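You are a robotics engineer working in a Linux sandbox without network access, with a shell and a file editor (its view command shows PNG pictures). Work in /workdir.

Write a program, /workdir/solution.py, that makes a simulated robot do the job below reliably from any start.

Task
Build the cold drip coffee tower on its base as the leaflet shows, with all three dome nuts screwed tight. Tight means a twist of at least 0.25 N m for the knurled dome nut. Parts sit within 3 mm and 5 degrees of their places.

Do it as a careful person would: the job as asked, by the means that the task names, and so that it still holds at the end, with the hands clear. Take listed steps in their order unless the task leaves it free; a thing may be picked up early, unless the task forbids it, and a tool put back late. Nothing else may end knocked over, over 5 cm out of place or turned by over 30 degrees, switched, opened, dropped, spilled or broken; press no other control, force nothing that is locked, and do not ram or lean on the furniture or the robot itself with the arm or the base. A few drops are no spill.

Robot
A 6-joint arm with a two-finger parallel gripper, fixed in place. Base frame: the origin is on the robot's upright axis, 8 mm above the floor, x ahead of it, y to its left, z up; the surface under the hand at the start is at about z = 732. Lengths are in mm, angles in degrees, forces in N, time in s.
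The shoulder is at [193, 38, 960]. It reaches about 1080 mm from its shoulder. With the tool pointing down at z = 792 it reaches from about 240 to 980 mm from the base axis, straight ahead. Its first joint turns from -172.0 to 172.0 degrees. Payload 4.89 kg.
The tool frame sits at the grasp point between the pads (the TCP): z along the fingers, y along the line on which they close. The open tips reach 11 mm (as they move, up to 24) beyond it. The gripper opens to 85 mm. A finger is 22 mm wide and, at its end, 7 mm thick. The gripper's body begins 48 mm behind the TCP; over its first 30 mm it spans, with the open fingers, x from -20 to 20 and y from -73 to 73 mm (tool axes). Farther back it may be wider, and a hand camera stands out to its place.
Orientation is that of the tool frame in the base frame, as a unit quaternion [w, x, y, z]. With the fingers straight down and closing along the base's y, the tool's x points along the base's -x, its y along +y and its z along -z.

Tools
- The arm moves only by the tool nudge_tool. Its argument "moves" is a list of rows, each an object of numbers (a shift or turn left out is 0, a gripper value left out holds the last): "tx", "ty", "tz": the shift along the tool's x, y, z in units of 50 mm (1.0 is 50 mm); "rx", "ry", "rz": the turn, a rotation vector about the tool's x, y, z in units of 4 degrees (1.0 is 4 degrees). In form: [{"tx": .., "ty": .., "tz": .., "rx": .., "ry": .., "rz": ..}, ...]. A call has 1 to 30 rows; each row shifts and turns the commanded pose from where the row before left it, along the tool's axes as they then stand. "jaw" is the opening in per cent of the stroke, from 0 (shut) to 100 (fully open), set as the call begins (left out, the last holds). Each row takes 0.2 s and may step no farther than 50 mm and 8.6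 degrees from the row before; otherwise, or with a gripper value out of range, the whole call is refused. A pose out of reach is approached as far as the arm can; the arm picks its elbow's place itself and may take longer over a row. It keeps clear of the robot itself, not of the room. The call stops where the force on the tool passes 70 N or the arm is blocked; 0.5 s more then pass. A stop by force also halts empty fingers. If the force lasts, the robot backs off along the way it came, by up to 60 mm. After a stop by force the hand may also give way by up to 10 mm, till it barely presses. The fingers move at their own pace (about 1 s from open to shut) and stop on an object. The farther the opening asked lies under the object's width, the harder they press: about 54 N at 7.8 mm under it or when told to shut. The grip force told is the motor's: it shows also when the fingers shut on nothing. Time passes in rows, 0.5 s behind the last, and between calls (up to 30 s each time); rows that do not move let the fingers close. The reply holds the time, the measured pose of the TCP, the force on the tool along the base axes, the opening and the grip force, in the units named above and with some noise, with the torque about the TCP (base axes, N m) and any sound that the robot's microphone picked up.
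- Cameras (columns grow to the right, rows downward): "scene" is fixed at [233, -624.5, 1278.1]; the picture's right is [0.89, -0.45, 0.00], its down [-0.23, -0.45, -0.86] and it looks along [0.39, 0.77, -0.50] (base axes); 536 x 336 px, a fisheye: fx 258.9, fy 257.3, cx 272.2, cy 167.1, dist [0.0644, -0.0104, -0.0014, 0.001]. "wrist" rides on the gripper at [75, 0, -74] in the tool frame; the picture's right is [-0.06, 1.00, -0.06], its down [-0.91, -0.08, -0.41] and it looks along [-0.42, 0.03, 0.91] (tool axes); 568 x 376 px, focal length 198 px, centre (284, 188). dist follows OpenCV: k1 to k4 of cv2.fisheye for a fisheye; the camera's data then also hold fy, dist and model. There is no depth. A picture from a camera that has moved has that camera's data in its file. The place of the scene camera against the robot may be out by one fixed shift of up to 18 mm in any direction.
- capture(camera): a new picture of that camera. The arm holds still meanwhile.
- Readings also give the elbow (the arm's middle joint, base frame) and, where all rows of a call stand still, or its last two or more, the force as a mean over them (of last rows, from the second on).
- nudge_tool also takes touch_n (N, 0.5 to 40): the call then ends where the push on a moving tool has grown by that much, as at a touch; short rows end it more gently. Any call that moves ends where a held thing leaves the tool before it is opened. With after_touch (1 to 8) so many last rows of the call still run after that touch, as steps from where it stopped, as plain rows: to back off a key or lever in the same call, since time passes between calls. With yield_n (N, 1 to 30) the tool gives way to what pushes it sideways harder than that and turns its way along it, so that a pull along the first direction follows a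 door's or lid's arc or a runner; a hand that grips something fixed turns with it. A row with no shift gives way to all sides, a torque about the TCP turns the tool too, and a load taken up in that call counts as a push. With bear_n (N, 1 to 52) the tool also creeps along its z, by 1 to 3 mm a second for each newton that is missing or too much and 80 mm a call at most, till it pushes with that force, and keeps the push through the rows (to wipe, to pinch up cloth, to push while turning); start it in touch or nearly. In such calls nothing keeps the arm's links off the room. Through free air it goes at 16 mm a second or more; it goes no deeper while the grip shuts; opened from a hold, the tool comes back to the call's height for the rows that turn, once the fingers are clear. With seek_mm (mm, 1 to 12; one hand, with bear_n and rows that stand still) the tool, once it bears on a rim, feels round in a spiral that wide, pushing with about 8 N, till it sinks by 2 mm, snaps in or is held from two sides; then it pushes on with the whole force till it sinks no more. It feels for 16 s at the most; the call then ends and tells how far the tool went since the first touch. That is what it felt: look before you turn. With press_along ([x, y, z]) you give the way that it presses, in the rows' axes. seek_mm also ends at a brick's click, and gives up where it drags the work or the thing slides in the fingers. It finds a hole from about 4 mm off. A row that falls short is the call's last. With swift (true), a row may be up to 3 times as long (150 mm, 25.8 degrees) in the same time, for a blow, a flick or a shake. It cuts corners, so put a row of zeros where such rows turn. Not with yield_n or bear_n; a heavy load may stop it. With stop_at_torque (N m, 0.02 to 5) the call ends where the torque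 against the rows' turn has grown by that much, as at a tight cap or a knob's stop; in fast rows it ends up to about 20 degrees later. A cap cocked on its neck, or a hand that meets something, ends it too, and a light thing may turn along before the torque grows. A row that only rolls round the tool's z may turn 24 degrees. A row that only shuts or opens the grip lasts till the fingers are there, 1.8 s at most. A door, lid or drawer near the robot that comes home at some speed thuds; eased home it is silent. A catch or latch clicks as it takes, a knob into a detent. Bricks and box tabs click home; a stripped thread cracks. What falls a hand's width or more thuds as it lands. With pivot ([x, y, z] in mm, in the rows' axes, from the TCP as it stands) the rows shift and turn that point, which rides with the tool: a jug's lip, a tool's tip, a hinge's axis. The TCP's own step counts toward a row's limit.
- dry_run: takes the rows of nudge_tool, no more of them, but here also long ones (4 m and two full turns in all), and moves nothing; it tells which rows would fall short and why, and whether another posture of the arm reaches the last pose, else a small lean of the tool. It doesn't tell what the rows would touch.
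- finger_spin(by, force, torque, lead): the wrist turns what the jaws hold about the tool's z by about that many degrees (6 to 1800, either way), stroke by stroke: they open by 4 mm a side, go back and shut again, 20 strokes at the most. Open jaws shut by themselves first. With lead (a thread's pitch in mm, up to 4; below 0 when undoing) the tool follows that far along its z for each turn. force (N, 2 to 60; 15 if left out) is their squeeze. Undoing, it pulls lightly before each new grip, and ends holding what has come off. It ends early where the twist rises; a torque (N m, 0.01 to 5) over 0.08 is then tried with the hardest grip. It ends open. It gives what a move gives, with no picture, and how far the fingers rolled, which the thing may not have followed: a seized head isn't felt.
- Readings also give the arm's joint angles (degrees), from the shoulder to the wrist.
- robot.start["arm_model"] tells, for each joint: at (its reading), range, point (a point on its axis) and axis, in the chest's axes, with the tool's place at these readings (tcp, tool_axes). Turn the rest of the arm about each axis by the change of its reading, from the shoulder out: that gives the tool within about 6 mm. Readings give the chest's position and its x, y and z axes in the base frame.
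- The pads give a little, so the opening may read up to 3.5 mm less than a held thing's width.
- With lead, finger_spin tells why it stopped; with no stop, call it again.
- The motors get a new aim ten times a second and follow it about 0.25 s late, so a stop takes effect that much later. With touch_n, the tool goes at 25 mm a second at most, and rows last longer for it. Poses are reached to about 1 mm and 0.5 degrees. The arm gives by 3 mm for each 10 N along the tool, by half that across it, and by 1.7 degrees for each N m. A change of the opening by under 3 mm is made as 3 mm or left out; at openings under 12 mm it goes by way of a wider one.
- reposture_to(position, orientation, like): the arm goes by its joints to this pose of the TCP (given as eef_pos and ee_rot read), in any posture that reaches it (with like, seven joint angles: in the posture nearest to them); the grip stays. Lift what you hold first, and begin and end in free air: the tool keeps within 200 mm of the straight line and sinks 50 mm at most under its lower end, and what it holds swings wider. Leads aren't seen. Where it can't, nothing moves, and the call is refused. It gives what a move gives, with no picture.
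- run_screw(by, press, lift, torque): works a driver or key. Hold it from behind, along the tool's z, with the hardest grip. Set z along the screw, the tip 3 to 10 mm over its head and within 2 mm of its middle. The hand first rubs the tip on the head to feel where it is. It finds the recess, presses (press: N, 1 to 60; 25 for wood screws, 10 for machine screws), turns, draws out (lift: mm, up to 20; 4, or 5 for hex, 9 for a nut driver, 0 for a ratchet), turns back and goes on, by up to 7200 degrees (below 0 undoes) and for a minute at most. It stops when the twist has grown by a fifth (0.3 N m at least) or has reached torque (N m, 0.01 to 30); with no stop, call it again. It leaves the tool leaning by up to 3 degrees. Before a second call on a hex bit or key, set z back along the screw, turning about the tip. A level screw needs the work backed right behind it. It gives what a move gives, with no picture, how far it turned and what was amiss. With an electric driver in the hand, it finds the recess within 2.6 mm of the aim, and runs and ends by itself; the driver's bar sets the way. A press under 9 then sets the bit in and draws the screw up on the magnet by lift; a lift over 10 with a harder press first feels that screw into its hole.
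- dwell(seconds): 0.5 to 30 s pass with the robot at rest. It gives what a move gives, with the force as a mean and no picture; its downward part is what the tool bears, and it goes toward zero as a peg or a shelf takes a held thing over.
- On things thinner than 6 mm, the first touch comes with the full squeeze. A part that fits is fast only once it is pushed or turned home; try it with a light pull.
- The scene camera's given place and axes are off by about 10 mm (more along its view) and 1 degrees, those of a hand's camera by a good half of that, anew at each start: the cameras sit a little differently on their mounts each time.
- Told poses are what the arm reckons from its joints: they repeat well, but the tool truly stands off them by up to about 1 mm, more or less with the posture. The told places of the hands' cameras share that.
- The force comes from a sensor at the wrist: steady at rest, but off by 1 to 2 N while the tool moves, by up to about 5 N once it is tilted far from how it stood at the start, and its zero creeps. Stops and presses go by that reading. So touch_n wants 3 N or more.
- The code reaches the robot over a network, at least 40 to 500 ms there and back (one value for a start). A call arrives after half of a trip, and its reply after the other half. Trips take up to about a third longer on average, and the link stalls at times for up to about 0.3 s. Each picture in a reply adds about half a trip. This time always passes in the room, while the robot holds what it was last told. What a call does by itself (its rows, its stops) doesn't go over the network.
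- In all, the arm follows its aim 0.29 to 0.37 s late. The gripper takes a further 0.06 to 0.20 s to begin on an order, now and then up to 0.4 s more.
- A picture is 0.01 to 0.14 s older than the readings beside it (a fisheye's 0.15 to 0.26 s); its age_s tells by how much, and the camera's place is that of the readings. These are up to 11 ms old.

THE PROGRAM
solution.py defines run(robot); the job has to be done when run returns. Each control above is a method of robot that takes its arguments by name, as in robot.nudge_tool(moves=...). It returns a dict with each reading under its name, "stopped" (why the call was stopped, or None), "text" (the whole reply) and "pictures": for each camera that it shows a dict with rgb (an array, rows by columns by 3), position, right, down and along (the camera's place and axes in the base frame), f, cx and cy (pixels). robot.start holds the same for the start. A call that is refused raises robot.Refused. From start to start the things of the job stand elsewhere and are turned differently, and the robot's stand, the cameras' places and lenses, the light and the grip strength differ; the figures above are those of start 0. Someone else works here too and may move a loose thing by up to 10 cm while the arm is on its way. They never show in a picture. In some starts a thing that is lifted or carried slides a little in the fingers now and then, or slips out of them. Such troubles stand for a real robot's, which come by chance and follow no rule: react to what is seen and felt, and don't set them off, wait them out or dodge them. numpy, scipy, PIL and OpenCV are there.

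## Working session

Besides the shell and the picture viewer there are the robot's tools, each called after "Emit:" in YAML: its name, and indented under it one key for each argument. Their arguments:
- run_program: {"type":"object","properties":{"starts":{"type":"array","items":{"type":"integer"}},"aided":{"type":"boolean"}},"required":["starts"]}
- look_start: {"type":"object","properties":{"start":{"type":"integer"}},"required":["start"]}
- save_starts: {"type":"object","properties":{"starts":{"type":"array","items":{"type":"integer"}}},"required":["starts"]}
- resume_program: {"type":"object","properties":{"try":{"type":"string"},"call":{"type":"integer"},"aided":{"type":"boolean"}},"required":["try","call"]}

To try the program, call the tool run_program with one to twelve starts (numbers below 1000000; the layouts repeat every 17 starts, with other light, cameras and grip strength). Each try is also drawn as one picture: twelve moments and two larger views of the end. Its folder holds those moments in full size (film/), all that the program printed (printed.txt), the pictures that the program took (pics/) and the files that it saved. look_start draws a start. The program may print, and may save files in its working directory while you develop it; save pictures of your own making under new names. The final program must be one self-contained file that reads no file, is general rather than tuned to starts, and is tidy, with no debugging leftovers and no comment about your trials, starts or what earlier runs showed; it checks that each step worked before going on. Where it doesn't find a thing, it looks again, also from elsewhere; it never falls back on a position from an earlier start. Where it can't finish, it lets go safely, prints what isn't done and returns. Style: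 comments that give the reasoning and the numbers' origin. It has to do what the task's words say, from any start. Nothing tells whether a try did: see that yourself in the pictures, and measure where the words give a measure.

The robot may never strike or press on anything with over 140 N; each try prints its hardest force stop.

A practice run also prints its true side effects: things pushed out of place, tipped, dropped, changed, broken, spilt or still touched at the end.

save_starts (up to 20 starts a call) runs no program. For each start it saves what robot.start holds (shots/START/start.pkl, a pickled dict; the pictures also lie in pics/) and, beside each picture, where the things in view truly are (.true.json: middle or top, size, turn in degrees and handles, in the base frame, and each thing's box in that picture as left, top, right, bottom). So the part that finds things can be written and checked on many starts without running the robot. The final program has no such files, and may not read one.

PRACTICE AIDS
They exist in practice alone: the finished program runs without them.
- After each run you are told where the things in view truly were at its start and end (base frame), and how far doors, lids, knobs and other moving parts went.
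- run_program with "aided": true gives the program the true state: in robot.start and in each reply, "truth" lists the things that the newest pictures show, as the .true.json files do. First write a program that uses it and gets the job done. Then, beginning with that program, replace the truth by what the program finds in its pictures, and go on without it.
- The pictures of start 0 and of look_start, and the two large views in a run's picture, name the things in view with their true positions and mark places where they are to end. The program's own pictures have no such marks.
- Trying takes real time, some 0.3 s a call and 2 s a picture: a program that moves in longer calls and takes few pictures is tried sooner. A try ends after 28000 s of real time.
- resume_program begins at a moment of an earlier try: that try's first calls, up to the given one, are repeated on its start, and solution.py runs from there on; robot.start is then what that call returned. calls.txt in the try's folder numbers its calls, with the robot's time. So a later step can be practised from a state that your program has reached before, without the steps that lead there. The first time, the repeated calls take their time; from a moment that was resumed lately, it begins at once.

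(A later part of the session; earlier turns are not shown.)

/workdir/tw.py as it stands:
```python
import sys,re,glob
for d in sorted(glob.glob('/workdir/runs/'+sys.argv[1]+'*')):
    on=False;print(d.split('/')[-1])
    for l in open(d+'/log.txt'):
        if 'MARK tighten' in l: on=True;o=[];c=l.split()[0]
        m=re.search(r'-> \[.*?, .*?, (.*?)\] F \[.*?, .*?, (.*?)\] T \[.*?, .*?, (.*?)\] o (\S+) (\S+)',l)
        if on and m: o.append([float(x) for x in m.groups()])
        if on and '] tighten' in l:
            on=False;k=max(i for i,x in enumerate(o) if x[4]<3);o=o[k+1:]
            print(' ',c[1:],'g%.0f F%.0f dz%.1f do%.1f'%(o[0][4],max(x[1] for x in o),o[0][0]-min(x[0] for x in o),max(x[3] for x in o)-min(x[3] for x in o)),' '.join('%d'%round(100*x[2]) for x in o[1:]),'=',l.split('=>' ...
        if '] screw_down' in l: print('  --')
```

Emit:
run_program:
  starts: [215,222,223,224,225,226,227,228,229,230,231]
  aided: true

```text
start 215: the program ran to its end; ended at 1472 s after 656 calls; force stops 0; side effects: none; picture: runs/048_start215/film.png
truly, at the start (base frame, mm): drip flask middle [795.0, -220.0, 774.0], turned 17.0 degrees; tower shelf middle [1077.0, -17.0, 747.0], turned 70.0 degrees; tower shelf middle [959.0, 98.0, 747.0], turned -121.0 degrees; coffee cylinder middle [881.0, -321.0, 769.0], turned 131.0 degrees; ceramic filter middle [699.0, -77.0, 778.0], turned -69.0 degrees; drip spreader middle [648.0, -221.0, 750.0], turned -119.0 degrees; tower pillar middle [889.0, 180.0, 771.0], turned 61.0 degrees; tower pillar middle [747.0, -122.0, 771.0], turned 162.0 degrees; tower pillar middle [906.0, -13.0, 771.0], turned 37.0 degrees; water vessel middle [683.0, -333.0, 779.0], turned -118.0 degrees;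 tower lid middle [830.0, 56.0, 755.0], turned 177.0 degrees; knurled dome nut middle [680.0, -179.0, 752.0], turned -143.0 degrees; knurled dome nut middle [826.0, -99.0, 752.0], turned -89.0 degrees; knurled dome nut middle [1031.0, 219.0, 752.0], turned -139.0 degrees
truly, at the end (base frame, mm): drip flask middle [814.0, -237.0, 789.0], turned 5.0 degrees; tower shelf middle [812.0, -221.0, 928.0], turned 1.0 degrees; tower shelf middle [827.0, -245.0, 855.0], turned -119.0 degrees; coffee cylinder middle [813.0, -237.0, 855.0], turned 173.0 degrees; drip spreader middle [813.0, -237.0, 887.0], turned -173.0 degrees; tower pillar middle [811.0, -170.0, 892.0], turned 26.0 degrees; tower pillar middle [872.0, -270.0, 892.0], turned 151.0 degrees; tower pillar middle [755.0, -273.0, 892.0], turned 17.0 degrees; water vessel middle [813.0, -237.0, 959.0], turned -114.0 degrees; tower lid middle [813.0, -238.0, 1005.0], turned 154.0 degrees; knurled dome nut middle [872.0, -270.0, 946.0], turned -137.0 degrees; knurled dome nut middle [811.0, -171.0, 946.0], turned -41.0 degrees; knurled dome nut middle [755.0, -273.0, 946.0], turned -168.0 degrees; tower base middle [813.0, -238.0, 845.0], turned -119.0 degrees
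Setback: the dome nut is not where it was seen
The tower is built.
built 14 calls 656 pics 183 clock 1472 cpu 158 MB 302

start 222: the program ran to its end; ended at 1303 s after 614 calls; force stops 0; side effects: none; picture: runs/048_start222/film.png
truly, at the start (base frame, mm): drip flask middle [735.0, -324.0, 773.0], turned 99.0 degrees; tower shelf middle [1001.0, 81.0, 747.0], turned 101.0 degrees; tower shelf middle [866.0, 122.0, 747.0], turned -134.0 degrees; coffee cylinder middle [652.0, -120.0, 769.0], turned -114.0 degrees; ceramic filter middle [550.0, -234.0, 777.0], turned 8.0 degrees; drip spreader middle [754.0, 52.0, 750.0], turned 68.0 degrees; tower pillar middle [830.0, 252.0, 771.0], turned 177.0 degrees; tower pillar middle [705.0, 41.0, 771.0], turned 158.0 degrees; tower pillar middle [796.0, -256.0, 771.0], turned 174.0 degrees; water vessel middle [602.0, -199.0, 778.0], turned -107.0 degrees; tower lid middle [509.0, -184.0, 755.0], turned 158.0 degrees; knurled dome nut middle [587.0, -53.0, 752.0], turned -12.0 degrees; knurled dome nut middle [513.0, -127.0, 752.0], turned -69.0 degrees; knurled dome nut middle [739.0, 158.0, 752.0], turned -9.0 degrees
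truly, at the end (base frame, mm): drip flask middle [829.0, -119.0, 787.0], turned 171.0 degrees; tower shelf middle [814.0, -114.0, 919.0], turned 75.0 degrees; tower shelf middle [834.0, -134.0, 850.0], turned -164.0 degrees; coffee cylinder middle [829.0, -119.0, 850.0], turned -111.0 degrees; drip spreader middle [829.0, -120.0, 880.0], turned 71.0 degrees; tower pillar middle [846.0, -179.0, 885.0], turned 145.0 degrees; tower pillar middle [874.0, -73.0, 885.0], turned 156.0 degrees; tower pillar middle [767.0, -103.0, 885.0], turned 165.0 degrees; water vessel middle [829.0, -118.0, 948.0], turned -97.0 degrees; tower lid middle [829.0, -118.0, 992.0], turned 176.0 degrees; knurled dome nut middle [874.0, -73.0, 936.0], turned -124.0 degrees; knurled dome nut middle [767.0, -103.0, 936.0], turned -129.0 degrees; knurled dome nut middle [847.0, -180.0, 936.0], turned -147.0 degrees; tower base middle [829.0, -118.0, 840.0], turned -164.0 degrees; drip tower leaflet middle [1056.0, -257.0, 870.0], turned -129.0 degrees
Setback: the shelf is not where it was seen
The tower is built.
built 14 calls 614 pics 176 clock 1303 cpu 137 MB 303

start 223: the program ran to its end; ended at 1524 s after 602 calls; force stops 0; side effects: none; picture: runs/048_start223/film.png
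truly, at the start (base frame, mm): drip flask middle [763.0, -20.0, 776.0], turned 105.0 degrees; tower shelf middle [982.0, 7.0, 748.0], turned -163.0 degrees; tower shelf middle [852.0, 163.0, 748.0], turned 129.0 degrees; coffee cylinder middle [676.0, -285.0, 770.0], turned 157.0 degrees; ceramic filter middle [676.0, -42.0, 780.0], turned -31.0 degrees; drip spreader middle [978.0, 182.0, 751.0], turned -156.0 degrees; tower pillar middle [788.0, -218.0, 773.0], turned -158.0 degrees; tower pillar middle [764.0, 54.0, 773.0], turned -117.0 degrees; tower pillar middle [689.0, 37.0, 773.0], turned -85.0 degrees; water vessel middle [624.0, -154.0, 780.0], turned -128.0 degrees; tower lid middle [526.0, -209.0, 756.0], turned -116.0 degrees; knurled dome nut middle [776.0, -304.0, 753.0], turned -20.0 degrees; knurled dome nut middle [823.0, 20.0, 753.0], turned -21.0 degrees; knurled dome nut middle [730.0, -84.0, 753.0], turned -144.0 degrees
truly, at the end (base frame, mm): drip flask middle [862.0, -115.0, 790.0], turned 84.0 degrees; tower shelf middle [869.0, -130.0, 931.0], turned -149.0 degrees; tower shelf middle [845.0, -116.0, 857.0], turned 91.0 degrees; coffee cylinder middle [862.0, -115.0, 857.0], turned -172.0 degrees; drip spreader middle [862.0, -116.0, 889.0], turned -176.0 degrees; tower pillar middle [793.0, -117.0, 894.0], turned -179.0 degrees; tower pillar middle [893.0, -55.0, 894.0], turned -136.0 degrees; tower pillar middle [896.0, -173.0, 894.0], turned -120.0 degrees; water vessel middle [860.0, -115.0, 962.0], turned -119.0 degrees; tower lid middle [860.0, -115.0, 1009.0], turned -96.0 degrees; knurled dome nut middle [896.0, -173.0, 949.0], turned -89.0 degrees; knurled dome nut middle [894.0, -55.0, 949.0], turned -115.0 degrees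; knurled dome nut middle [793.0, -116.0, 949.0], turned 100.0 degrees; tower base middle [861.0, -115.0, 847.0], turned -149.0 degrees; drip tower leaflet middle [1093.0, -246.0, 869.0], turned -140.0 degrees
Setback: the shelf is not where it was seen
The tower is built.
built 14 calls 602 pics 177 clock 1524 cpu 146 MB 316

start 224: the program ran to its end; ended at 1223 s after 541 calls; force stops 0; side effects: none; picture: runs/048_start224/film.png
truly, at the start (base frame, mm): drip flask middle [697.0, -463.0, 770.0], turned -168.0 degrees; tower shelf middle [1015.0, -157.0, 743.0], turned 35.0 degrees; tower shelf middle [891.0, -72.0, 743.0], turned -165.0 degrees; coffee cylinder middle [598.0, -480.0, 765.0], turned 16.0 degrees; ceramic filter middle [873.0, -213.0, 774.0], turned 96.0 degrees; drip spreader middle [726.0, -124.0, 746.0], turned -60.0 degrees; tower pillar middle [670.0, -345.0, 767.0], turned -120.0 degrees; tower pillar middle [638.0, -264.0, 767.0], turned -86.0 degrees; tower pillar middle [583.0, -327.0, 767.0], turned -172.0 degrees; water vessel middle [545.0, -430.0, 774.0], turned -154.0 degrees; tower lid middle [468.0, -307.0, 751.0], turned 122.0 degrees; knurled dome nut middle [940.0, -305.0, 748.0], turned -135.0 degrees; knurled dome nut middle [601.0, -158.0, 748.0], turned 129.0 degrees; knurled dome nut middle [524.0, -270.0, 748.0], turned 14.0 degrees; tower base middle [797.0, -351.0, 837.0], turned -169.0 degrees
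truly, at the end (base frame, mm): drip flask middle [797.0, -351.0, 783.0], turned 149.0 degrees; tower shelf middle [782.0, -346.0, 918.0], turned 71.0 degrees; tower shelf middle [801.0, -367.0, 847.0], turned -169.0 degrees; coffee cylinder middle [798.0, -352.0, 847.0], turned 45.0 degrees; ceramic filter middle [798.0, -352.0, 859.0], turned 90.0 degrees; drip spreader middle [798.0, -352.0, 878.0], turned -64.0 degrees; tower pillar middle [736.0, -330.0, 883.0], turned -118.0 degrees; tower pillar middle [846.0, -308.0, 883.0], turned -74.0 degrees; tower pillar middle [809.0, -415.0, 883.0], turned -164.0 degrees; water vessel middle [798.0, -351.0, 947.0], turned -136.0 degrees; tower lid middle [798.0, -351.0, 992.0], turned 134.0 degrees; knurled dome nut middle [735.0, -330.0, 935.0], turned 137.0 degrees; knurled dome nut middle [810.0, -415.0, 935.0], turned -2.0 degrees; knurled dome nut middle [846.0, -308.0, 935.0], turned -118.0 degrees; tower base middle [797.0, -351.0, 837.0], turned -169.0 degrees; drip tower leaflet middle [987.0, -491.0, 876.0], turned -147.0 degrees
The tower is built.
built 14 calls 541 pics 154 clock 1223 cpu 119 MB 301

start 225: the program ran to its end; ended at 1216 s after 577 calls; force stops 0; side effects: none; picture: runs/048_start225/film.png
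truly, at the start (base frame, mm): drip flask middle [838.0, -167.0, 767.0], turned -100.0 degrees; tower shelf middle [1014.0, 215.0, 739.0], turned -135.0 degrees; tower shelf middle [836.0, 292.0, 739.0], turned -3.0 degrees; coffee cylinder middle [906.0, -193.0, 761.0], turned -160.0 degrees; ceramic filter middle [815.0, 148.0, 771.0], turned 116.0 degrees; drip spreader middle [768.0, -224.0, 742.0], turned 49.0 degrees; tower pillar middle [788.0, -50.0, 764.0], turned -140.0 degrees; tower pillar middle [672.0, -96.0, 764.0], turned -173.0 degrees; tower pillar middle [624.0, -49.0, 764.0], turned 121.0 degrees; water vessel middle [731.0, 29.0, 771.0], turned -44.0 degrees; tower lid middle [637.0, -191.0, 747.0], turned -79.0 degrees; knurled dome nut middle [752.0, 155.0, 744.0], turned -108.0 degrees; knurled dome nut middle [588.0, -67.0, 744.0], turned 7.0 degrees; filter lid middle [517.0, -185.0, 748.0], turned -81.0 degrees; filter cup middle [621.0, -323.0, 760.0], turned -174.0 degrees; filter press middle [440.0, -358.0, 754.0], turned -120.0 degrees
truly, at the end (base frame, mm): drip flask middle [876.0, -11.0, 781.0], turned -126.0 degrees; tower shelf middle [890.0, -21.0, 920.0], turned -127.0 degrees; tower shelf middle [878.0, 6.0, 847.0], turned -7.0 degrees; coffee cylinder middle [876.0, -10.0, 847.0], turned -125.0 degrees; drip spreader middle [876.0, -10.0, 878.0], turned 84.0 degrees; tower pillar middle [814.0, -37.0, 883.0], turned -123.0 degrees; tower pillar middle [929.0, -51.0, 883.0], turned -146.0 degrees; tower pillar middle [884.0, 55.0, 883.0], turned 148.0 degrees; water vessel middle [876.0, -11.0, 950.0], turned -48.0 degrees; tower lid middle [876.0, -11.0, 996.0], turned -53.0 degrees; knurled dome nut middle [884.0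, 56.0, 938.0], turned 178.0 degrees; knurled dome nut middle [814.0, -37.0, 938.0], turned 63.0 degrees; knurled dome nut middle [929.0, -52.0, 938.0], turned -50.0 degrees; tower base middle [876.0, -11.0, 837.0], turned -127.0 degrees; drip tower leaflet middle [1175.0, -38.0, 860.0], turned -116.0 degrees
The tower is built.
built 14 calls 577 pics 157 clock 1216 cpu 118 MB 303

start 226: the program ran to its end; ended at 1244 s after 568 calls; force stops 0; side effects: none; picture: runs/048_start226/film.png
truly, at the start (base frame, mm): drip flask middle [764.0, -217.0, 783.0], turned -141.0 degrees; tower shelf middle [1045.0, 70.0, 755.0], turned 64.0 degrees; tower shelf middle [909.0, 196.0, 755.0], turned 43.0 degrees; coffee cylinder middle [552.0, -96.0, 778.0], turned 5.0 degrees; ceramic filter middle [685.0, -9.0, 787.0], turned -172.0 degrees; drip spreader middle [783.0, -321.0, 759.0], turned 124.0 degrees; tower pillar middle [673.0, -112.0, 780.0], turned -75.0 degrees; tower pillar middle [709.0, -153.0, 780.0], turned 96.0 degrees; tower pillar middle [709.0, 78.0, 780.0], turned -46.0 degrees; water vessel middle [608.0, -6.0, 788.0], turned -51.0 degrees; tower lid middle [668.0, -199.0, 764.0], turned -161.0 degrees; knurled dome nut middle [647.0, 46.0, 761.0], turned 90.0 degrees; knurled dome nut middle [732.0, 35.0, 761.0], turned 11.0 degrees; knurled dome nut middle [760.0, 140.0, 761.0], turned 42.0 degrees; filter lid middle [463.0, -225.0, 763.0], turned -89.0 degrees; filter press middle [419.0, -308.0, 769.0], turned -114.0 degrees
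truly, at the end (base frame, mm): drip flask middle [830.0, -63.0, 797.0], turned -171.0 degrees; tower shelf middle [814.0, -65.0, 938.0], turned 98.0 degrees; tower shelf middle [814.0, -66.0, 864.0], turned 98.0 degrees; coffee cylinder middle [831.0, -64.0, 864.0], turned 34.0 degrees; ceramic filter middle [831.0, -64.0, 876.0], turned -178.0 degrees; drip spreader middle [831.0, -64.0, 896.0], turned 157.0 degrees; tower pillar middle [871.0, -116.0, 901.0], turned -71.0 degrees; tower pillar middle [762.0, -72.0, 901.0], turned 104.0 degrees; tower pillar middle [855.0, 0.0, 901.0], turned -49.0 degrees; water vessel middle [830.0, -63.0, 968.0], turned -57.0 degrees; tower lid middle [831.0, -63.0, 1015.0], turned -140.0 degrees; knurled dome nut middle [763.0, -72.0, 955.0], turned 161.0 degrees; knurled dome nut middle [872.0, -116.0, 955.0], turned -26.0 degrees; knurled dome nut middle [855.0, 0.0, 955.0], turned 4.0 degrees; tower base middle [830.0, -63.0, 854.0], turned -142.0 degrees; drip tower leaflet middle [1083.0, -216.0, 886.0], turned -136.0 degrees
The tower is built.
built 14 calls 568 pics 161 clock 1244 cpu 120 MB 302

start 227: the program ran to its end; ended at 1492 s after 600 calls; force stops 0; side effects: none; picture: runs/048_start227/film.png
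truly, at the start (base frame, mm): drip flask middle [711.0, -184.0, 777.0], turned -153.0 degrees; tower shelf middle [1065.0, 126.0, 750.0], turned -158.0 degrees; tower shelf middle [893.0, 177.0, 750.0], turned -123.0 degrees; coffee cylinder middle [795.0, 97.0, 772.0], turned 19.0 degrees; ceramic filter middle [763.0, -245.0, 781.0], turned 63.0 degrees; drip spreader middle [874.0, -196.0, 753.0], turned 63.0 degrees; tower pillar middle [859.0, 287.0, 774.0], turned -98.0 degrees; tower pillar middle [680.0, -66.0, 774.0], turned 84.0 degrees; tower pillar middle [762.0, 149.0, 774.0], turned -39.0 degrees; water vessel middle [939.0, -374.0, 782.0], turned -21.0 degrees; tower lid middle [613.0, -128.0, 758.0], turned -4.0 degrees; knurled dome nut middle [693.0, 15.0, 755.0], turned -53.0 degrees; knurled dome nut middle [751.0, -119.0, 755.0], turned 10.0 degrees; knurled dome nut middle [847.0, 51.0, 755.0], turned 46.0 degrees; filter press middle [451.0, -374.0, 763.0], turned -128.0 degrees; filter plate middle [559.0, -451.0, 752.0], turned -92.0 degrees
truly, at the end (base frame, mm): drip flask middle [884.0, -74.0, 791.0], turned -76.0 degrees; tower shelf middle [890.0, -88.0, 929.0], turned -154.0 degrees; tower shelf middle [891.0, -88.0, 857.0], turned -154.0 degrees; coffee cylinder middle [884.0, -73.0, 857.0], turned 18.0 degrees; ceramic filter middle [884.0, -73.0, 869.0], turned 98.0 degrees; drip spreader middle [885.0, -73.0, 888.0], turned 42.0 degrees; tower pillar middle [912.0, -133.0, 893.0], turned -112.0 degrees; tower pillar middle [920.0, -19.0, 893.0], turned 105.0 degrees; tower pillar middle [817.0, -69.0, 893.0], turned -29.0 degrees; water vessel middle [883.0, -74.0, 959.0], turned -3.0 degrees; tower lid middle [884.0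, -74.0, 1005.0], turned 10.0 degrees; knurled dome nut middle [920.0, -19.0, 946.0], turned -58.0 degrees; knurled dome nut middle [913.0, -133.0, 946.0], turned 10.0 degrees; knurled dome nut middle [817.0, -69.0, 946.0], turned 162.0 degrees; tower base middle [883.0, -74.0, 846.0], turned -154.0 degrees; drip tower leaflet middle [1167.0, -154.0, 877.0], turned -121.0 degrees
Setback: the dome nut is not where it was seen
The tower is built.
built 14 calls 600 pics 178 clock 1491 cpu 152 MB 307

start 228: the program ran to its end; ended at 1128 s after 555 calls; force stops 0; side effects: none; picture: runs/048_start228/film.png
truly, at the start (base frame, mm): drip flask middle [778.0, -195.0, 776.0], turned 127.0 degrees; tower shelf middle [986.0, 175.0, 750.0], turned 72.0 degrees; tower shelf middle [830.0, 245.0, 750.0], turned 163.0 degrees; coffee cylinder middle [661.0, -242.0, 771.0], turned 118.0 degrees; ceramic filter middle [516.0, -113.0, 779.0], turned -73.0 degrees; drip spreader middle [553.0, -152.0, 753.0], turned -23.0 degrees; tower pillar middle [768.0, 72.0, 773.0], turned 104.0 degrees; tower pillar middle [578.0, -28.0, 773.0], turned -1.0 degrees; tower pillar middle [753.0, 156.0, 773.0], turned -82.0 degrees; water vessel middle [632.0, 32.0, 780.0], turned -122.0 degrees; tower lid middle [695.0, -131.0, 758.0], turned -73.0 degrees; knurled dome nut middle [682.0, 154.0, 755.0], turned 70.0 degrees; knurled dome nut middle [848.0, 111.0, 755.0], turned 161.0 degrees; knurled dome nut middle [633.0, -79.0, 755.0], turned 28.0 degrees; filter lid middle [463.0, -255.0, 759.0], turned -106.0 degrees; filter cup middle [585.0, -305.0, 771.0], turned -134.0 degrees
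truly, at the end (base frame, mm): drip flask middle [812.0, -69.0, 789.0], turned 127.0 degrees; tower shelf middle [811.0, -53.0, 916.0], turned 9.0 degrees; tower shelf middle [801.0, -78.0, 849.0], turned 129.0 degrees; coffee cylinder middle [812.0, -68.0, 849.0], turned 125.0 degrees; drip spreader middle [812.0, -68.0, 878.0], turned -22.0 degrees; tower pillar middle [803.0, -8.0, 882.0], turned 101.0 degrees; tower pillar middle [765.0, -107.0, 882.0], turned -11.0 degrees; tower pillar middle [870.0, -90.0, 882.0], turned -100.0 degrees; water vessel middle [813.0, -69.0, 943.0], turned -131.0 degrees; tower lid middle [813.0, -68.0, 985.0], turned -62.0 degrees; knurled dome nut middle [803.0, -8.0, 932.0], turned -54.0 degrees; knurled dome nut middle [765.0, -107.0, 932.0], turned 34.0 degrees; knurled dome nut middle [870.0, -91.0, 932.0], turned -76.0 degrees; tower base middle [813.0, -69.0, 839.0], turned -111.0 degrees; drip tower leaflet middle [1039.0, -170.0, 888.0], turned -120.0 degrees
The tower is built.
built 14 calls 555 pics 157 clock 1128 cpu 110 MB 308

start 229: the program ran to its end; ended at 1427 s after 595 calls; force stops 0; side effects: none; picture: runs/048_start229/film.png
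truly, at the start (base frame, mm): drip flask middle [527.0, -751.0, 775.0], turned -147.0 degrees; tower shelf middle [774.0, -431.0, 747.0], turned 115.0 degrees; tower shelf middle [669.0, -309.0, 747.0], turned -128.0 degrees; coffee cylinder middle [303.0, -497.0, 770.0], turned -178.0 degrees; ceramic filter middle [402.0, -380.0, 779.0], turned -150.0 degrees; drip spreader middle [386.0, -633.0, 750.0], turned -149.0 degrees; tower pillar middle [852.0, -313.0, 772.0], turned -25.0 degrees; tower pillar middle [463.0, -574.0, 772.0], turned 41.0 degrees; tower pillar middle [338.0, -422.0, 772.0], turned -68.0 degrees; water vessel middle [505.0, -654.0, 779.0], turned 136.0 degrees; tower lid middle [308.0, -618.0, 755.0], turned -65.0 degrees; knurled dome nut middle [495.0, -286.0, 752.0], turned 56.0 degrees; knurled dome nut middle [501.0, -404.0, 752.0], turned -65.0 degrees; knurled dome nut middle [433.0, -417.0, 752.0], turned -144.0 degrees; filter lid middle [112.0, -580.0, 756.0], turned -124.0 degrees; filter cup middle [175.0, -669.0, 767.0], turned -110.0 degrees
truly, at the end (base frame, mm): drip flask middle [613.0, -538.0, 789.0], turned -110.0 degrees; tower shelf middle [620.0, -522.0, 932.0], turned -19.0 degrees; tower shelf middle [626.0, -552.0, 857.0], turned -139.0 degrees; coffee cylinder middle [614.0, -539.0, 857.0], turned -159.0 degrees; tower pillar middle [659.0, -590.0, 894.0], turned -51.0 degrees; tower pillar middle [547.0, -552.0, 894.0], turned 41.0 degrees; tower pillar middle [636.0, -474.0, 894.0], turned -44.0 degrees; water vessel middle [614.0, -539.0, 962.0], turned 147.0 degrees; tower lid middle [615.0, -539.0, 1010.0], turned -39.0 degrees; knurled dome nut middle [547.0, -552.0, 950.0], turned -170.0 degrees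; knurled dome nut middle [659.0, -590.0, 950.0], turned 83.0 degrees; knurled dome nut middle [636.0, -474.0, 950.0], turned 14.0 degrees; tower base middle [614.0, -539.0, 846.0], turned -139.0 degrees; drip tower leaflet middle [816.0, -674.0, 875.0], turned -139.0 degrees
Setback: the flask is not where it was seen
The tower is built.
built 14 calls 595 pics 175 clock 1426 cpu 118 MB 305

start 230: the program ran to its end; ended at 1327 s after 553 calls; force stops 0; side effects: none; picture: runs/048_start230/film.png
truly, at the start (base frame, mm): drip flask middle [675.0, -129.0, 779.0], turned 66.0 degrees; tower shelf middle [953.0, 75.0, 750.0], turned 30.0 degrees; tower shelf middle [795.0, 240.0, 750.0], turned -15.0 degrees; coffee cylinder middle [559.0, -52.0, 774.0], turned 67.0 degrees; ceramic filter middle [550.0, -215.0, 783.0], turned -105.0 degrees; drip spreader middle [498.0, -144.0, 753.0], turned -56.0 degrees; tower pillar middle [468.0, -86.0, 776.0], turned 128.0 degrees; tower pillar middle [669.0, 142.0, 776.0], turned -94.0 degrees; tower pillar middle [769.0, 110.0, 776.0], turned -42.0 degrees; water vessel middle [687.0, -229.0, 784.0], turned -144.0 degrees; tower lid middle [498.0, 4.0, 759.0], turned -14.0 degrees; knurled dome nut middle [558.0, 29.0, 756.0], turned -124.0 degrees; knurled dome nut middle [605.0, -14.0, 756.0], turned -8.0 degrees; knurled dome nut middle [607.0, -139.0, 756.0], turned 49.0 degrees; filter cup middle [469.0, -345.0, 767.0], turned -108.0 degrees; tasting glass middle [543.0, -398.0, 781.0], turned -128.0 degrees
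truly, at the end (base frame, mm): drip flask middle [804.0, -35.0, 794.0], turned 146.0 degrees; tower shelf middle [809.0, -50.0, 941.0], turned -162.0 degrees; tower shelf middle [816.0, -21.0, 864.0], turned -41.0 degrees; coffee cylinder middle [805.0, -34.0, 864.0], turned 67.0 degrees; drip spreader middle [805.0, -35.0, 897.0], turned -28.0 degrees; tower pillar middle [827.0, -101.0, 902.0], turned 139.0 degrees; tower pillar middle [850.0, 20.0, 902.0], turned -102.0 degrees; tower pillar middle [734.0, -20.0, 902.0], turned -47.0 degrees; water vessel middle [804.0, -34.0, 973.0], turned -121.0 degrees; tower lid middle [804.0, -34.0, 1022.0], turned -6.0 degrees; knurled dome nut middle [735.0, -20.0, 960.0], turned -113.0 degrees; knurled dome nut middle [827.0, -101.0, 960.0], turned 0.0 degrees; knurled dome nut middle [851.0, 19.0, 960.0], turned 76.0 degrees; tower base middle [804.0, -34.0, 853.0], turned -161.0 degrees; drip tower leaflet middle [973.0, -249.0, 879.0], turned -125.0 degrees
The tower is built.
built 14 calls 553 pics 153 clock 1326 cpu 109 MB 301

start 231: the program ran to its end; ended at 1397 s after 636 calls; force stops 0; side effects: none; picture: runs/048_start231/film.png
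truly, at the start (base frame, mm): drip flask middle [667.0, -35.0, 772.0], turned 131.0 degrees; tower shelf middle [947.0, 170.0, 746.0], turned -132.0 degrees; tower shelf middle [800.0, 307.0, 746.0], turned -73.0 degrees; coffee cylinder middle [648.0, -200.0, 767.0], turned 56.0 degrees; ceramic filter middle [796.0, -155.0, 775.0], turned -160.0 degrees; drip spreader middle [668.0, 150.0, 749.0], turned -24.0 degrees; tower pillar middle [545.0, -6.0, 769.0], turned -155.0 degrees; tower pillar middle [524.0, 37.0, 769.0], turned 62.0 degrees; tower pillar middle [772.0, 170.0, 769.0], turned -62.0 degrees; water vessel middle [629.0, 73.0, 776.0], turned 26.0 degrees; tower lid middle [532.0, -71.0, 753.0], turned -179.0 degrees; knurled dome nut middle [692.0, -111.0, 751.0], turned -146.0 degrees; knurled dome nut middle [724.0, 158.0, 751.0], turned 114.0 degrees; knurled dome nut middle [564.0, -161.0, 751.0], turned 23.0 degrees; filter lid middle [435.0, -177.0, 755.0], turned -149.0 degrees; filter cup middle [530.0, -235.0, 767.0], turned -81.0 degrees
truly, at the end (base frame, mm): drip flask middle [845.0, 21.0, 785.0], turned 159.0 degrees; tower shelf middle [842.0, 7.0, 916.0], turned 170.0 degrees; tower shelf middle [860.0, 26.0, 847.0], turned -70.0 degrees; coffee cylinder middle [846.0, 21.0, 847.0], turned 100.0 degrees; ceramic filter middle [846.0, 21.0, 858.0], turned -158.0 degrees; drip spreader middle [846.0, 21.0, 877.0], turned -19.0 degrees; tower pillar middle [834.0, -40.0, 881.0], turned -144.0 degrees; tower pillar middle [797.0, 63.0, 881.0], turned 68.0 degrees; tower pillar middle [904.0, 43.0, 881.0], turned -71.0 degrees; water vessel middle [845.0, 21.0, 944.0], turned 23.0 degrees; tower lid middle [845.0, 22.0, 987.0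], turned -161.0 degrees; knurled dome nut middle [904.0, 43.0, 932.0], turned 130.0 degrees; knurled dome nut middle [834.0, -41.0, 932.0], turned -11.0 degrees; knurled dome nut middle [796.0, 62.0, 932.0], turned -70.0 degrees; tower base middle [845.0, 21.0, 837.0], turned -70.0 degrees; drip tower leaflet middle [1025.0, -142.0, 881.0], turned -116.0 degrees
Setback: the dome nut is not where it was seen
The tower is built.
built 14 calls 636 pics 181 clock 1397 cpu 146 MB 307
```

```bash
cd /workdir && python3 tw.py 048 | tail -40 | cut -c1-200; grep -h '!!' runs/048_*/log.txt | grep -v "add_part\|take " | cut -c1-150; grep -h "identify\|seek_lost" runs/048_start{215,227,231}/log.txt | cut -c1-200
```

```text
  c431 g33 F21 dz1.5 do1.1 0 29 29 21 11 39 44 = 0.38
  --
  c498 g33 F9 dz0.1 do0.0 -2 32 37 54 = 0.33
  --
048_start227
  c353 g50 F11 dz0.1 do0.0 3 16 23 33 43 54 = 0.41
  --
  c420 g57 F12 dz0.7 do0.8 -1 20 5 21 29 37 44 = 0.37
  --
  c534 g50 F12 dz0.3 do0.0 -5 20 34 41 = 0.34
  --
048_start228
  c346 g63 F19 dz1.2 do1.1 0 16 24 22 -2 19 33 40 47 = 0.38
  --
  c418 g50 F12 dz0.1 do0.0 5 28 44 58 = 0.43
  --
  c484 g54 F22 dz0.5 do0.2 -2 19 30 24 42 50 = 0.38
  --
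048_start229
  c377 g43 F13 dz0.3 do0.0 -3 6 16 22 34 36 = 0.33
  --
  c455 g43 F14 dz0.2 do0.0 0 19 26 34 50 = 0.35
  --
  c522 g42 F27 dz2.6 do1.1 -5 15 24 31 34 22 10 5 34 = 0.35
  --
048_start230
  c348 g56 F12 dz0.1 do0.0 8 18 29 41 56 = 0.41
  --
  c416 g64 F22 dz0.1 do0.0 13 17 37 46 = 0.36
  --
  c484 g56 F13 dz0.4 do0.0 -7 20 34 40 = 0.34
  --
048_start231
  c368 g49 F15 dz0.4 do0.0 5 11 19 28 37 34 = 0.34
  --
  --
  c449 g49 F22 dz0.2 do0.0 -5 15 15 31 45 54 = 0.45
  --
  c568 g49 F16 dz0.1 do0.0 12 7 22 34 38 = 0.36
  --
[c487 p134 t1081] !! locate Setback: the dome nut is not where it was seen
[c268 p95 t527] !! locate Setback: the shelf is not where it was seen
[c74 p31 t199] !! locate Setback: the shelf is not where it was seen
[c442 p129 t1077] !! locate Setback: the dome nut is not where it was seen
[c49 p22 t138] !! locate Setback: the flask is not where it was seen
[c471 p132 t1011] !! locate Setback: the dome nut is not where it was seen
[c530 p153 t1184] identify  => ((0.69, dome nut@[1032.19  218.08  740.83] lean0.0 err[ 1.2 -0.9 -0.2] tilt0)) 
[c530 p153 t1184] seek_lost  => (dome nut@[1032.19  218.08  740.83] lean0.0 err[ 1.2 -0.9 -0.2] tilt0) 
[c482 p148 t1186] identify  => ((0.66, dome nut@[913.75  78.37 744.97] lean0.0 err[-0.3  0.4  1. ] tilt0)) 
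[c482 p148 t1186] seek_lost  => (dome nut@[913.75  78.37 744.97] lean0.0 err[-0.3  0.4  1. ] tilt0) 
[c514 p151 t1110] identify  => ((0.66, dome nut@[ 593.62 -110.82  740.42] lean0.0 err[0.6 2.2 0.4] tilt0)) 
[c514 p151 t1110] seek_lost  => (dome nut@[ 593.62 -110.82  740.42] lean0.0 err[0.6 2.2 0.4] tilt0) 
```

```bash
cd /workdir && cat src/a_shapes.py src/c_arm.py
```

```text
"""Builds the cold drip coffee tower in the order of its leaflet.

Everything is found with the wrist camera, whose mount is first calibrated from
the pictures themselves. The kit's parts are turned shapes of known proportions,
so their rims and outlines are fitted to the edges in the pictures: on the bench,
in the fingers and on the tower. Lengths are in mm, angles in degrees.
"""
import functools
import itertools

import cv2
import numpy as np
from scipy.optimize import least_squares
from scipy.spatial.transform import Rotation

UP = np.array([0.0, 0.0, 1.0])


def unit(v):
    return v / (np.linalg.norm(v, axis=-1, keepdims=True) + 1e-12)


def turn(vector):
    """Rotation matrix of a rotation vector."""
    return Rotation.from_rotvec(vector, degrees=True).as_matrix()


def turn_vector(matrix):
    return Rotation.from_matrix(matrix).as_rotvec(degrees=True)


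def level(bearing):
    """Level unit vector(s) at a bearing from the x axis."""
    a = np.radians(bearing)
    return np.stack([np.cos(a), np.sin(a), 0 * a], -1)


def bearing_of(v):
    return np.degrees(np.arctan2(v[1], v[0]))


def wrap(angle, period=360):
    return (angle + period / 2) % period - period / 2


def apart(a, b):
    """Distance as seen from above."""
    return float(np.hypot(a[0] - b[0], a[1] - b[1]))


# --------------------------------------------------------------------------
# The kit. Sizes are triangulated from close pictures and hold for a base plate
# 160 mm across; the whole kit is scaled by what the plate measures.
# --------------------------------------------------------------------------

ROD_CIRCLE = 66.0
ROD_TOP = 203.5
SPOKES = level(np.array([0.0, 120.0, 240.0]))


def hidden(points, eye, tubes):
    """Which points lie behind upright tubes (x, y, inner r, outer r, z0, z1)."""
    way = unit(eye - points)
    start = (points + 0.7 * way)[:, None]
    x, y, inner, outer, z0, z1 = tubes.T
    rise = np.where(np.abs(way[:, 2:]) < 1e-6, 1e-6, way[:, 2:])
    ta, tb = (z0 + 0.2 - start[..., 2]) / rise, (z1 - 0.2 - start[..., 2]) / rise
    t0, t1 = np.maximum(np.minimum(ta, tb), 0), np.maximum(ta, tb)
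    t1 = np.minimum(t1, np.linalg.norm(eye - points, axis=1)[:, None])
    dx, dy = start[..., 0] - x, start[..., 1] - y
    wx, wy = way[:, :1], way[:, 1:2]
    nearest = np.clip(-(dx * wx + dy * wy) / (wx ** 2 + wy ** 2 + 1e-12), t0, t1)
    r0, r1, least = (np.hypot(dx + t * wx, dy + t * wy) for t in (t0, t1, nearest))
    return ((t1 > t0) & (least < outer - 0.2) & (np.maximum(r0, r1) > inner + 0.2)).any(1)


class Shape:
    """A part about its own upright axis, with z = 0 at its foot.

    hub describes what lies round that axis, spoke what lies round each of the
    three rod places. Each has rims (r, z); walls (r, z0, z1) and balls (r, z)
    whose outline shows; and tubes (inner r, outer r, z0, z1), opaque or of glass.
    """

    def __init__(self, name, height, radius, hub, spoke=None, arm_edges=()):
        self.name, self.height, self.radius = name, height, radius
        self.round = spoke is None
        groups = [(np.zeros(3), hub)]
        if spoke:
            groups += [(ROD_CIRCLE * s, spoke) for s in SPOKES]

        def gather(key, width):
            rows = [(*at[:2], *row) for at, group in groups for row in group.get(key, ())]
            return np.array(rows, float).reshape(-1, width + 2)

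        self.rims, self.walls = gather("rims", 2), gather("walls", 3)
        self.balls, self.tubes = gather("balls", 2), gather("tubes", 4)
        self.bulk = np.vstack([self.tubes, gather("glass", 4)] + [
            (*(out * along)[:2], 0, side, 0, z) for along in SPOKES
            for start, end, side, z in arm_edges if side > 0 for out in np.linspace(start, end, 3)])
        points, tangents = [], []
        for x, y, r, z in self.rims:
            out = level(np.linspace(0, 360, int(np.clip(2.5 * r, 16, 72)), endpoint=False))
            points.append([x, y, z] + r * out)
            tangents.append(np.cross(UP, out))
        for along, (start, end, side, z) in itertools.product(SPOKES, arm_edges):
            run = np.linspace(start, end, 7)[:, None] * along
            points.append(run + side * np.cross(UP, along) + z * UP)
            tangents.append(np.tile(along, (7, 1)))
        self.points, self.tangents = np.vstack(points), np.vstack(tangents)

    def outline(self, eye):
        """Points and tangents of the edges that such an eye sees."""
        points, tangents = [self.points], [self.tangents]
        for x, y, r, z0, z1 in self.walls:
            distance = apart(eye, (x, y))
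            if distance > 1.3 * r:
                heights = np.arange(z0 + 1.5, z1, 3.0)[:, None] * UP
                for side in np.degrees(np.arccos(r / distance)) * np.array([-1, 1]):
                    out = level(bearing_of(eye - [x, y, 0]) + side)
                    points.append([x, y, 0] + r * out + heights)
                    tangents.append(np.tile(UP, (len(heights), 1)))
        for x, y, r, z in self.balls:
            sight = unit(eye - [x, y, z])
            out = turn(np.arange(0, 360, 10.0)[:, None] * sight) @ unit(np.cross(sight, UP))
            points.append([x, y, z] + r * out)
            tangents.append(np.cross(sight, out))
        points, tangents = np.vstack(points), np.vstack(tangents)
        seen = ~hidden(points, eye, self.tubes)
        return points[seen], tangents[seen]


BASE = Shape(
    "base", ROD_TOP, 80,
    dict(rims=[(80, 0), (80, 10.5), (29, 20), (33, 20)],
         tubes=[(0, 80, 0, 12), (29, 33, 12, 20)]),
    dict(rims=[(8.9, 105), (2.7, ROD_TOP)], walls=[(9, 12, 105), (4, 105, 202)],
         tubes=[(0, 9, 12, 105), (0, 4, 105, ROD_TOP)]))
FLASK = Shape(
    "flask", 66, 28,
    dict(rims=[(28, 3), (25, 3), (28, 40), (25, 40), (18.5, 54), (15.5, 54), (18.5, 66),
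               (15.5, 66)],
         walls=[(28, 0, 40), (18.5, 54, 66)], glass=[(25, 28, 0, 46), (15.5, 18.5, 46, 66)]))
SHELF = Shape(
    "shelf", 12, 78,
    dict(rims=[(22.6, 11.2), (22.6, 1), (36, 12), (36, 0)], tubes=[(22.6, 36, 0, 12)]),
    dict(rims=[(4.9, 11), (12, 12), (12, 0)], walls=[(12, 0, 12)], tubes=[(5.7, 12, 0, 12)]),
    arm_edges=[(38, 55, -8, 12), (38, 55, 8, 12)])
CYLINDER = Shape(
    "coffee cylinder", 56, 27,
    dict(rims=[(22, 3), (27, 33), (27, 38), (21.9, 38), (22, 56), (19, 56)],
         walls=[(22, 0, 33), (22, 38, 56)], tubes=[(22, 27, 33, 38)], glass=[(19, 22, 0, 56)]))
FILTER = Shape(
    "ceramic filter", 74, 18,
    dict(rims=[(18, 0), (18, 6), (2, 74)], walls=[(18, 0, 6), (3.5, 6, 71)],
         tubes=[(0, 18, 0, 6), (0, 3.5, 6, 74)]))
SPREADER = Shape(
    "drip spreader", 18, 23.5,
    dict(rims=[(15, 0), (18.4, 0), (4.2, 6), (23.4, 6), (23.4, 18), (20.4, 18), (20.4, 9), (4.2, 9)],
         walls=[(23.4, 6, 18)],
         tubes=[(15, 18.4, 0, 6), (4.2, 23.4, 6, 9), (20.4, 23.4, 9, 18)]))
PILLAR = Shape(
    "pillar", 60, 11,
    dict(rims=[(11, 0), (11, 60), (4.8, 59), (4.8, 1)], walls=[(11, 0, 60)],
         tubes=[(5.7, 11, 0, 60), (0, 10, 2, 58)]))
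NUT = Shape(
    "dome nut", 22.5, 12.3,
    dict(rims=[(4.2, 0), (12.3, 0), (12.1, 15), (10, 15)], walls=[(12.2, 0, 15)],
         balls=[(10.4, 12.1)], tubes=[(0, 12.3, 0, 15), (0, 7.5, 15, 19), (0, 1, 19, 22.5)]))
THUMB_NUT = Shape(  # a neighbouring kit's; it has the dome nut's knurl, but a flat top with a hole
    "thumb nut", 15, 12.3,
    dict(rims=[(12.2, 5), (12.2, 15), (3.8, 15)], walls=[(12.2, 5, 15)], tubes=[(0, 12.2, 5, 15)]))
VESSEL = Shape(
    "water vessel", 75, 29,
    dict(rims=[(22, 0), (29, 12), (29, 17), (26, 17), (29, 75), (26, 75)],
         walls=[(22, 0, 12), (29, 12, 75)],
         tubes=[(0, 22, 0, 12), (0, 29, 12, 17)], glass=[(26, 29, 17, 75)]))
LID = Shape(
    "lid", 28, 30,
    dict(rims=[(25.4, 0), (30, 6), (30, 9), (28.2, 11.3), (7.7, 11.3), (9, 26), (7, 28)],
         walls=[(8.4, 15, 22)], tubes=[(0, 25.4, 0, 6), (0, 30, 6, 9), (0, 28, 9, 11.3),
                                       (0, 7.7, 11.3, 28)]))

LEAFLET_ORDER = [FLASK, SHELF, CYLINDER, FILTER, SPREADER, PILLAR, PILLAR, PILLAR, SHELF,
                 NUT, NUT, NUT, VESSEL, LID]


class Body:
    """A shape at a place (its foot), with its axes and scale."""

    def __init__(self, shape, place, axes, scale):
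        self.shape, self.scale = shape, scale
        self.place, self.axes = np.array(place, float), np.array(axes, float)

    def outward(self, points):
        return self.place + self.scale * np.asarray(points, float) @ self.axes.T

    def inward(self, points):
        return (points - self.place) @ self.axes / self.scale

    @property
    def middle(self):
        return self.outward(UP * self.shape.height / 2)

    @property
    def top(self):
        return self.posts()[:, 3].max()

    @property
    def lean(self):
        return np.degrees(np.arccos(np.clip(self.axes[2, 2], -1, 1)))

    def moved(self, shift=(0, 0, 0), by=(0, 0, 0), grow=0.0, about=None):
        about, rotation = self.place if about is None else about, turn(by)
        return Body(self.shape, about + rotation @ (self.place - about) + shift,
                    rotation @ self.axes, self.scale + grow)

    def posts(self):
        """Upright cylinders (x, y, radius, top) that cover the body."""
        rows, slant = [], np.sin(np.radians(self.lean))
        for x, y, _, r, z0, z1 in self.shape.bulk:
            for z in np.linspace(z1, z0, (self.lean > 5) + 1 + int((z1 - z0) * slant / 8)):
                at = self.outward([x, y, z])
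                rows.append((at[0], at[1], r * self.scale, at[2] + r * self.scale * slant))
        return np.array(rows)


def resting(shape, place, scale, lean=0, bearing=0):
    """A body on the bench with its middle over place, its top leaning towards a bearing."""
    axes = turn(bearing * UP) @ turn([0, lean, 0])
    lowest = (shape.bulk[:, 4:] * axes[2, 2] + shape.bulk[:, 3:4] * axes[2, 0]).min()
    foot = -axes[:, 2] * [1, 1, 0] * shape.height / 2 - lowest * UP
    return Body(shape, place + scale * foot, axes, scale)


# --------------------------------------------------------------------------
# The arm
# --------------------------------------------------------------------------

class Setback(Exception):
    """A step did not work out; the job looks again and tries anew."""


def hand(heading, tilt=0.0):
    """Tool axes with the camera looking towards heading and the fingers leaning that way."""
    return turn(heading * UP) @ turn([0, -tilt, 0]) @ np.diag([-1.0, 1, -1])


def heading_of(tool):
    return bearing_of(np.cross(tool[:, 1], UP) - tool[:, 0])


def gap(points, radii, posts):
    """Least distance from balls to upright posts (x, y, radius, top), told up to 40 mm."""
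    reach = np.max(radii) + 40
    low, high = points.min(0) - reach, points.max(0) + reach
    posts = posts[(posts[:, :2] + posts[:, 2:3] > low[:2]).all(1)
                  & (posts[:, :2] - posts[:, 2:3] < high[:2]).all(1) & (posts[:, 3] > low[2])]
    least = 40.0
    for x, y, radius, top in posts:
        out = np.sqrt((points[:, 0] - x) ** 2 + (points[:, 1] - y) ** 2) - radius
        over = points[:, 2] - top
        distance = np.where((out > 0) & (over > 0), np.sqrt(out ** 2 + over ** 2),
                            np.maximum(out, over))
        least = min(least, (distance - radii).min())
    return least


class Arm:
    """Moves the tool between poses (TCP, axes) in the base frame and keeps its readings."""

    STROKE = 85.1
    LINK_RADIUS = 50  # the forearm and the wrist's housings measure 40, but have corners

    def __init__(self, robot):
        self.robot, self.mount = robot, Mount()
        self.read(robot.start)
        self.aim, self.jaw_aim = self.pose, self.opening
        model = robot.start["arm_model"]
        points, axes = np.array(model["point"]), np.array(model["axis"])
        self.shoulder = points[0] + robot.start["chest position"]
        self.sideways = (points[6] - points[0]) @ axes[1]
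        self.upper, self.fore = (np.linalg.norm(np.cross(points[b] - points[a], axes[1]))
                                 for a, b in ((1, 3), (3, 4)))
        self.wrist = abs((points[6] - points[5]) @ axes[5])
        self.hand = (model["tcp"] - points[5]) @ axes[6]
        self.roll_limit = model["range"][6][1]

    def read(self, reply):
        w, x, y, z = reply["ee_rot"]
        self.tcp, self.tool = np.array(reply["eef_pos"]), Rotation.from_quat([x, y, z, w]).as_matrix()
        self.opening, self.reply = reply["opening"], reply
        return reply

    @property
    def pose(self):
        return self.tcp, self.tool

    def gripping(self):
        """Whether something keeps the fingers apart. A grip that has gone slack tells nothing, as
        the fingers may yet meet the thing or each other, so it is renewed first."""
        for _ in range(3):
            if self.opening > max(self.jaw_aim + 1, 3) and self.reply["gripper_force"] < 5:
                self.jaws(self.jaw_aim)
        return self.opening > 3 and self.reply["gripper_force"] >= 5

    def bearing(self, place):
        return bearing_of(place - self.shoulder)

    def joints(self, tcp, tool):
        """The bearing of the arm's plane, and the wrist's three corners from the hand back."""
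        last = tcp - self.hand * tool[:, 2]
        plane = self.bearing(last) - np.degrees(
            np.arcsin(min(1, self.sideways / apart(last, self.shoulder))))
        left = level(plane + 90)
        middle = last - self.wrist * unit(np.cross(tool[:, 2], left))
        return plane, last, middle, middle - self.sideways * left

    def spare(self, tcp, tool):
        """How much farther the elbow could stretch at a pose."""
        return self.upper + self.fore - np.linalg.norm(self.joints(tcp, tool)[3] - self.shoulder)

    def roll(self, tcp, tool):
        """The hand's heading against the arm's plane."""
        return wrap(heading_of(tool) - self.joints(tcp, tool)[0])

    def wrist_allows(self, tcp, tool):
        """Whether the last joint stays in its range, and the camera and the gripper's body (balls
        of 32 and 46 mm) stay off the forearm."""
        _, last, middle, _ = self.joints(tcp, tool)
        forearm = (self.links(tcp, tool)[:20, None] - tcp) @ tool
        room = np.linalg.norm(forearm - [[88, 0, -106], [0, 0, -110]], axis=2) - [32, 46]
        return abs(bearing_of((middle - last) @ tool)) < self.roll_limit - 10 and room.min() > 44

    def drawn_in(self, tcp, tool, spare=6):
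        """The pose, taken towards the robot as far as is needed to reach it."""
        inward = -level(self.bearing(tcp))
        for _ in range(20):
            short = spare - self.spare(tcp, tool)
            if short <= 0:
                break
            tcp = tcp + inward * (short + 0.1)
        return tcp, tool

    def links(self, tcp, tool):
        """Points along the wrist and the forearm, which ends 67 mm past the wrist's first axis."""
        plane, last, middle, first = self.joints(tcp, tool)
        span = min(np.linalg.norm(first - self.shoulder), self.upper + self.fore)
        out, left = unit(first - self.shoulder), level(plane + 90)
        along = (span ** 2 + self.upper ** 2 - self.fore ** 2) / (2 * span)
        elbow = (self.shoulder + along * out
                 + np.sqrt(max(self.upper ** 2 - along ** 2, 0)) * np.cross(out, left))
        pieces = [(elbow, first + 30 * unit(first - elbow), 20), (first - 20 * left, middle, 9),
                  (middle, last, 6), (last - 20 * tool[:, 2], last + 50 * tool[:, 2], 5)]
        return np.vstack([np.linspace(a, b, n) for a, b, n in pieces])

    def between(self, start, end, shares):
        """Poses on the direct way, which bends round the robot. The hand turns the way round
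        that its last joint allows."""
        (p0, r0), (p1, r1) = start, end
        h0, sweep = heading_of(r0), wrap(self.bearing(p1) - self.bearing(p0)) * UP
        p0, p1 = p0 - self.shoulder, turn(-sweep) @ (p1 - self.shoulder)
        swing = (self.roll(*end) - self.roll(*start)
                 + wrap(self.joints(*end)[0] - self.joints(*start)[0]))
        lean0, lean1 = turn(-h0 * UP) @ r0, turn(-(h0 + swing) * UP) @ r1
        change = turn_vector(lean0.T @ lean1)
        return [(self.shoulder + turn(s * sweep) @ (p0 + s * (p1 - p0)),
                 turn((h0 + s * swing) * UP) @ lean0 @ turn(s * change)) for s in shares]

    def line(self, start, end, step=36.0):
        """One pose for each row of a direct move, with short rows to start and to stop."""
        poses = self.between(start, end, np.linspace(0, 1, 5))
        angle = sum(np.linalg.norm(turn_vector(a[1].T @ b[1])) for a, b in zip(poses, poses[1:]))
        need = max(np.linalg.norm(end[0] - start[0]) / step, angle / 7.5)
        paces = [0.35] + [1] * int(np.ceil(max(need - 0.7, 0))) + [0.35]
        return self.between(start, end, np.cumsum(paces) / sum(paces))

    def follow(self, poses, opening=None, loaded=False, **options):
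        """Sets the jaws, runs through poses, a row each, and rests; returns why it stopped, if so."""
        poses = [self.aim] * (1 if opening is None else 2) + list(poses)
        poses.append(poses[-1])
        if opening is not None:
            self.jaw_aim = opening
            options["jaw"] = float(np.clip(100 * opening / self.STROKE, 0, 100))
        for first in range(0, len(poses) - 1, 30):
            batch, rows = poses[first:first + 31], []
            for (tcp, tool), (next_tcp, next_tool) in zip(batch, batch[1:]):
                step = np.r_[(next_tcp - tcp) @ tool / 50, turn_vector(tool.T @ next_tool) / 4]
                rows.append(dict(zip(("tx", "ty", "tz", "rx", "ry", "rz"), step.round(6).tolist())))
            reply = self.read(self.robot.nudge_tool(moves=rows, **options))
            if reply["stopped"] or not loaded and np.linalg.norm(self.tcp - batch[-1][0]) > 15:
                self.aim = self.pose
                return reply["stopped"] or "the arm fell short"
        # Rows count from the commanded pose, which is not told. The joints stick by half a
        # millimetre either way, so it is taken to lie between what was asked and what is read,
        # unless a load bends the arm.
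        self.aim = self.between(poses[-1], self.pose, [0 if loaded else 0.5])[0]
        return None

    def go(self, pose, step=30.0, **options):
        return self.follow(self.line(self.aim, pose, step), **options)

    def settle(self, tcp, tool):
        """Repeats a move till it ends within the 1 mm and 0.5 degrees by which moves scatter."""
        for _ in range(4):
            if (np.linalg.norm(tcp - self.tcp) < 0.7
                    and np.linalg.norm(turn_vector(tool.T @ self.tool)) < 0.4):
                break
            self.go((tcp, tool))

    def feel(self, pose, step, force=5.0):
        """Goes straight to a pose in rows of that length; tells what stopped it, if anything."""
        count = 1 + int(np.linalg.norm(pose[0] - self.tcp) / step)
        return self.follow(self.between(self.aim, pose, np.arange(1, count + 1) / count), touch_n=force)

    def jaws(self, opening):
        self.follow([], opening)

    @property
    def side(self):
        """The hand's heading, counted from the bearing at which it stands."""
        return wrap(heading_of(self.aim[1]) - self.bearing(self.tcp))

    def twirl(self, tcp, side, pace, **options):
        """Rolls the upright hand to that side, by pace a row, while it goes to tcp."""
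        count = int(np.ceil(abs(side - self.side) / pace)) or 1
        places = np.linspace(self.aim[0], tcp, count + 1)[1:]
        headings = self.bearing(self.tcp) + np.linspace(self.side, side, count + 1)[1:]
        return self.follow(zip(places, map(hand, headings)), swift=pace > 8, **options)

    def look(self):
        picture = self.robot.capture(camera="wrist")["pictures"]["wrist"]
        return View(picture, self.mount, self.tcp, self.tool, self.opening)
```

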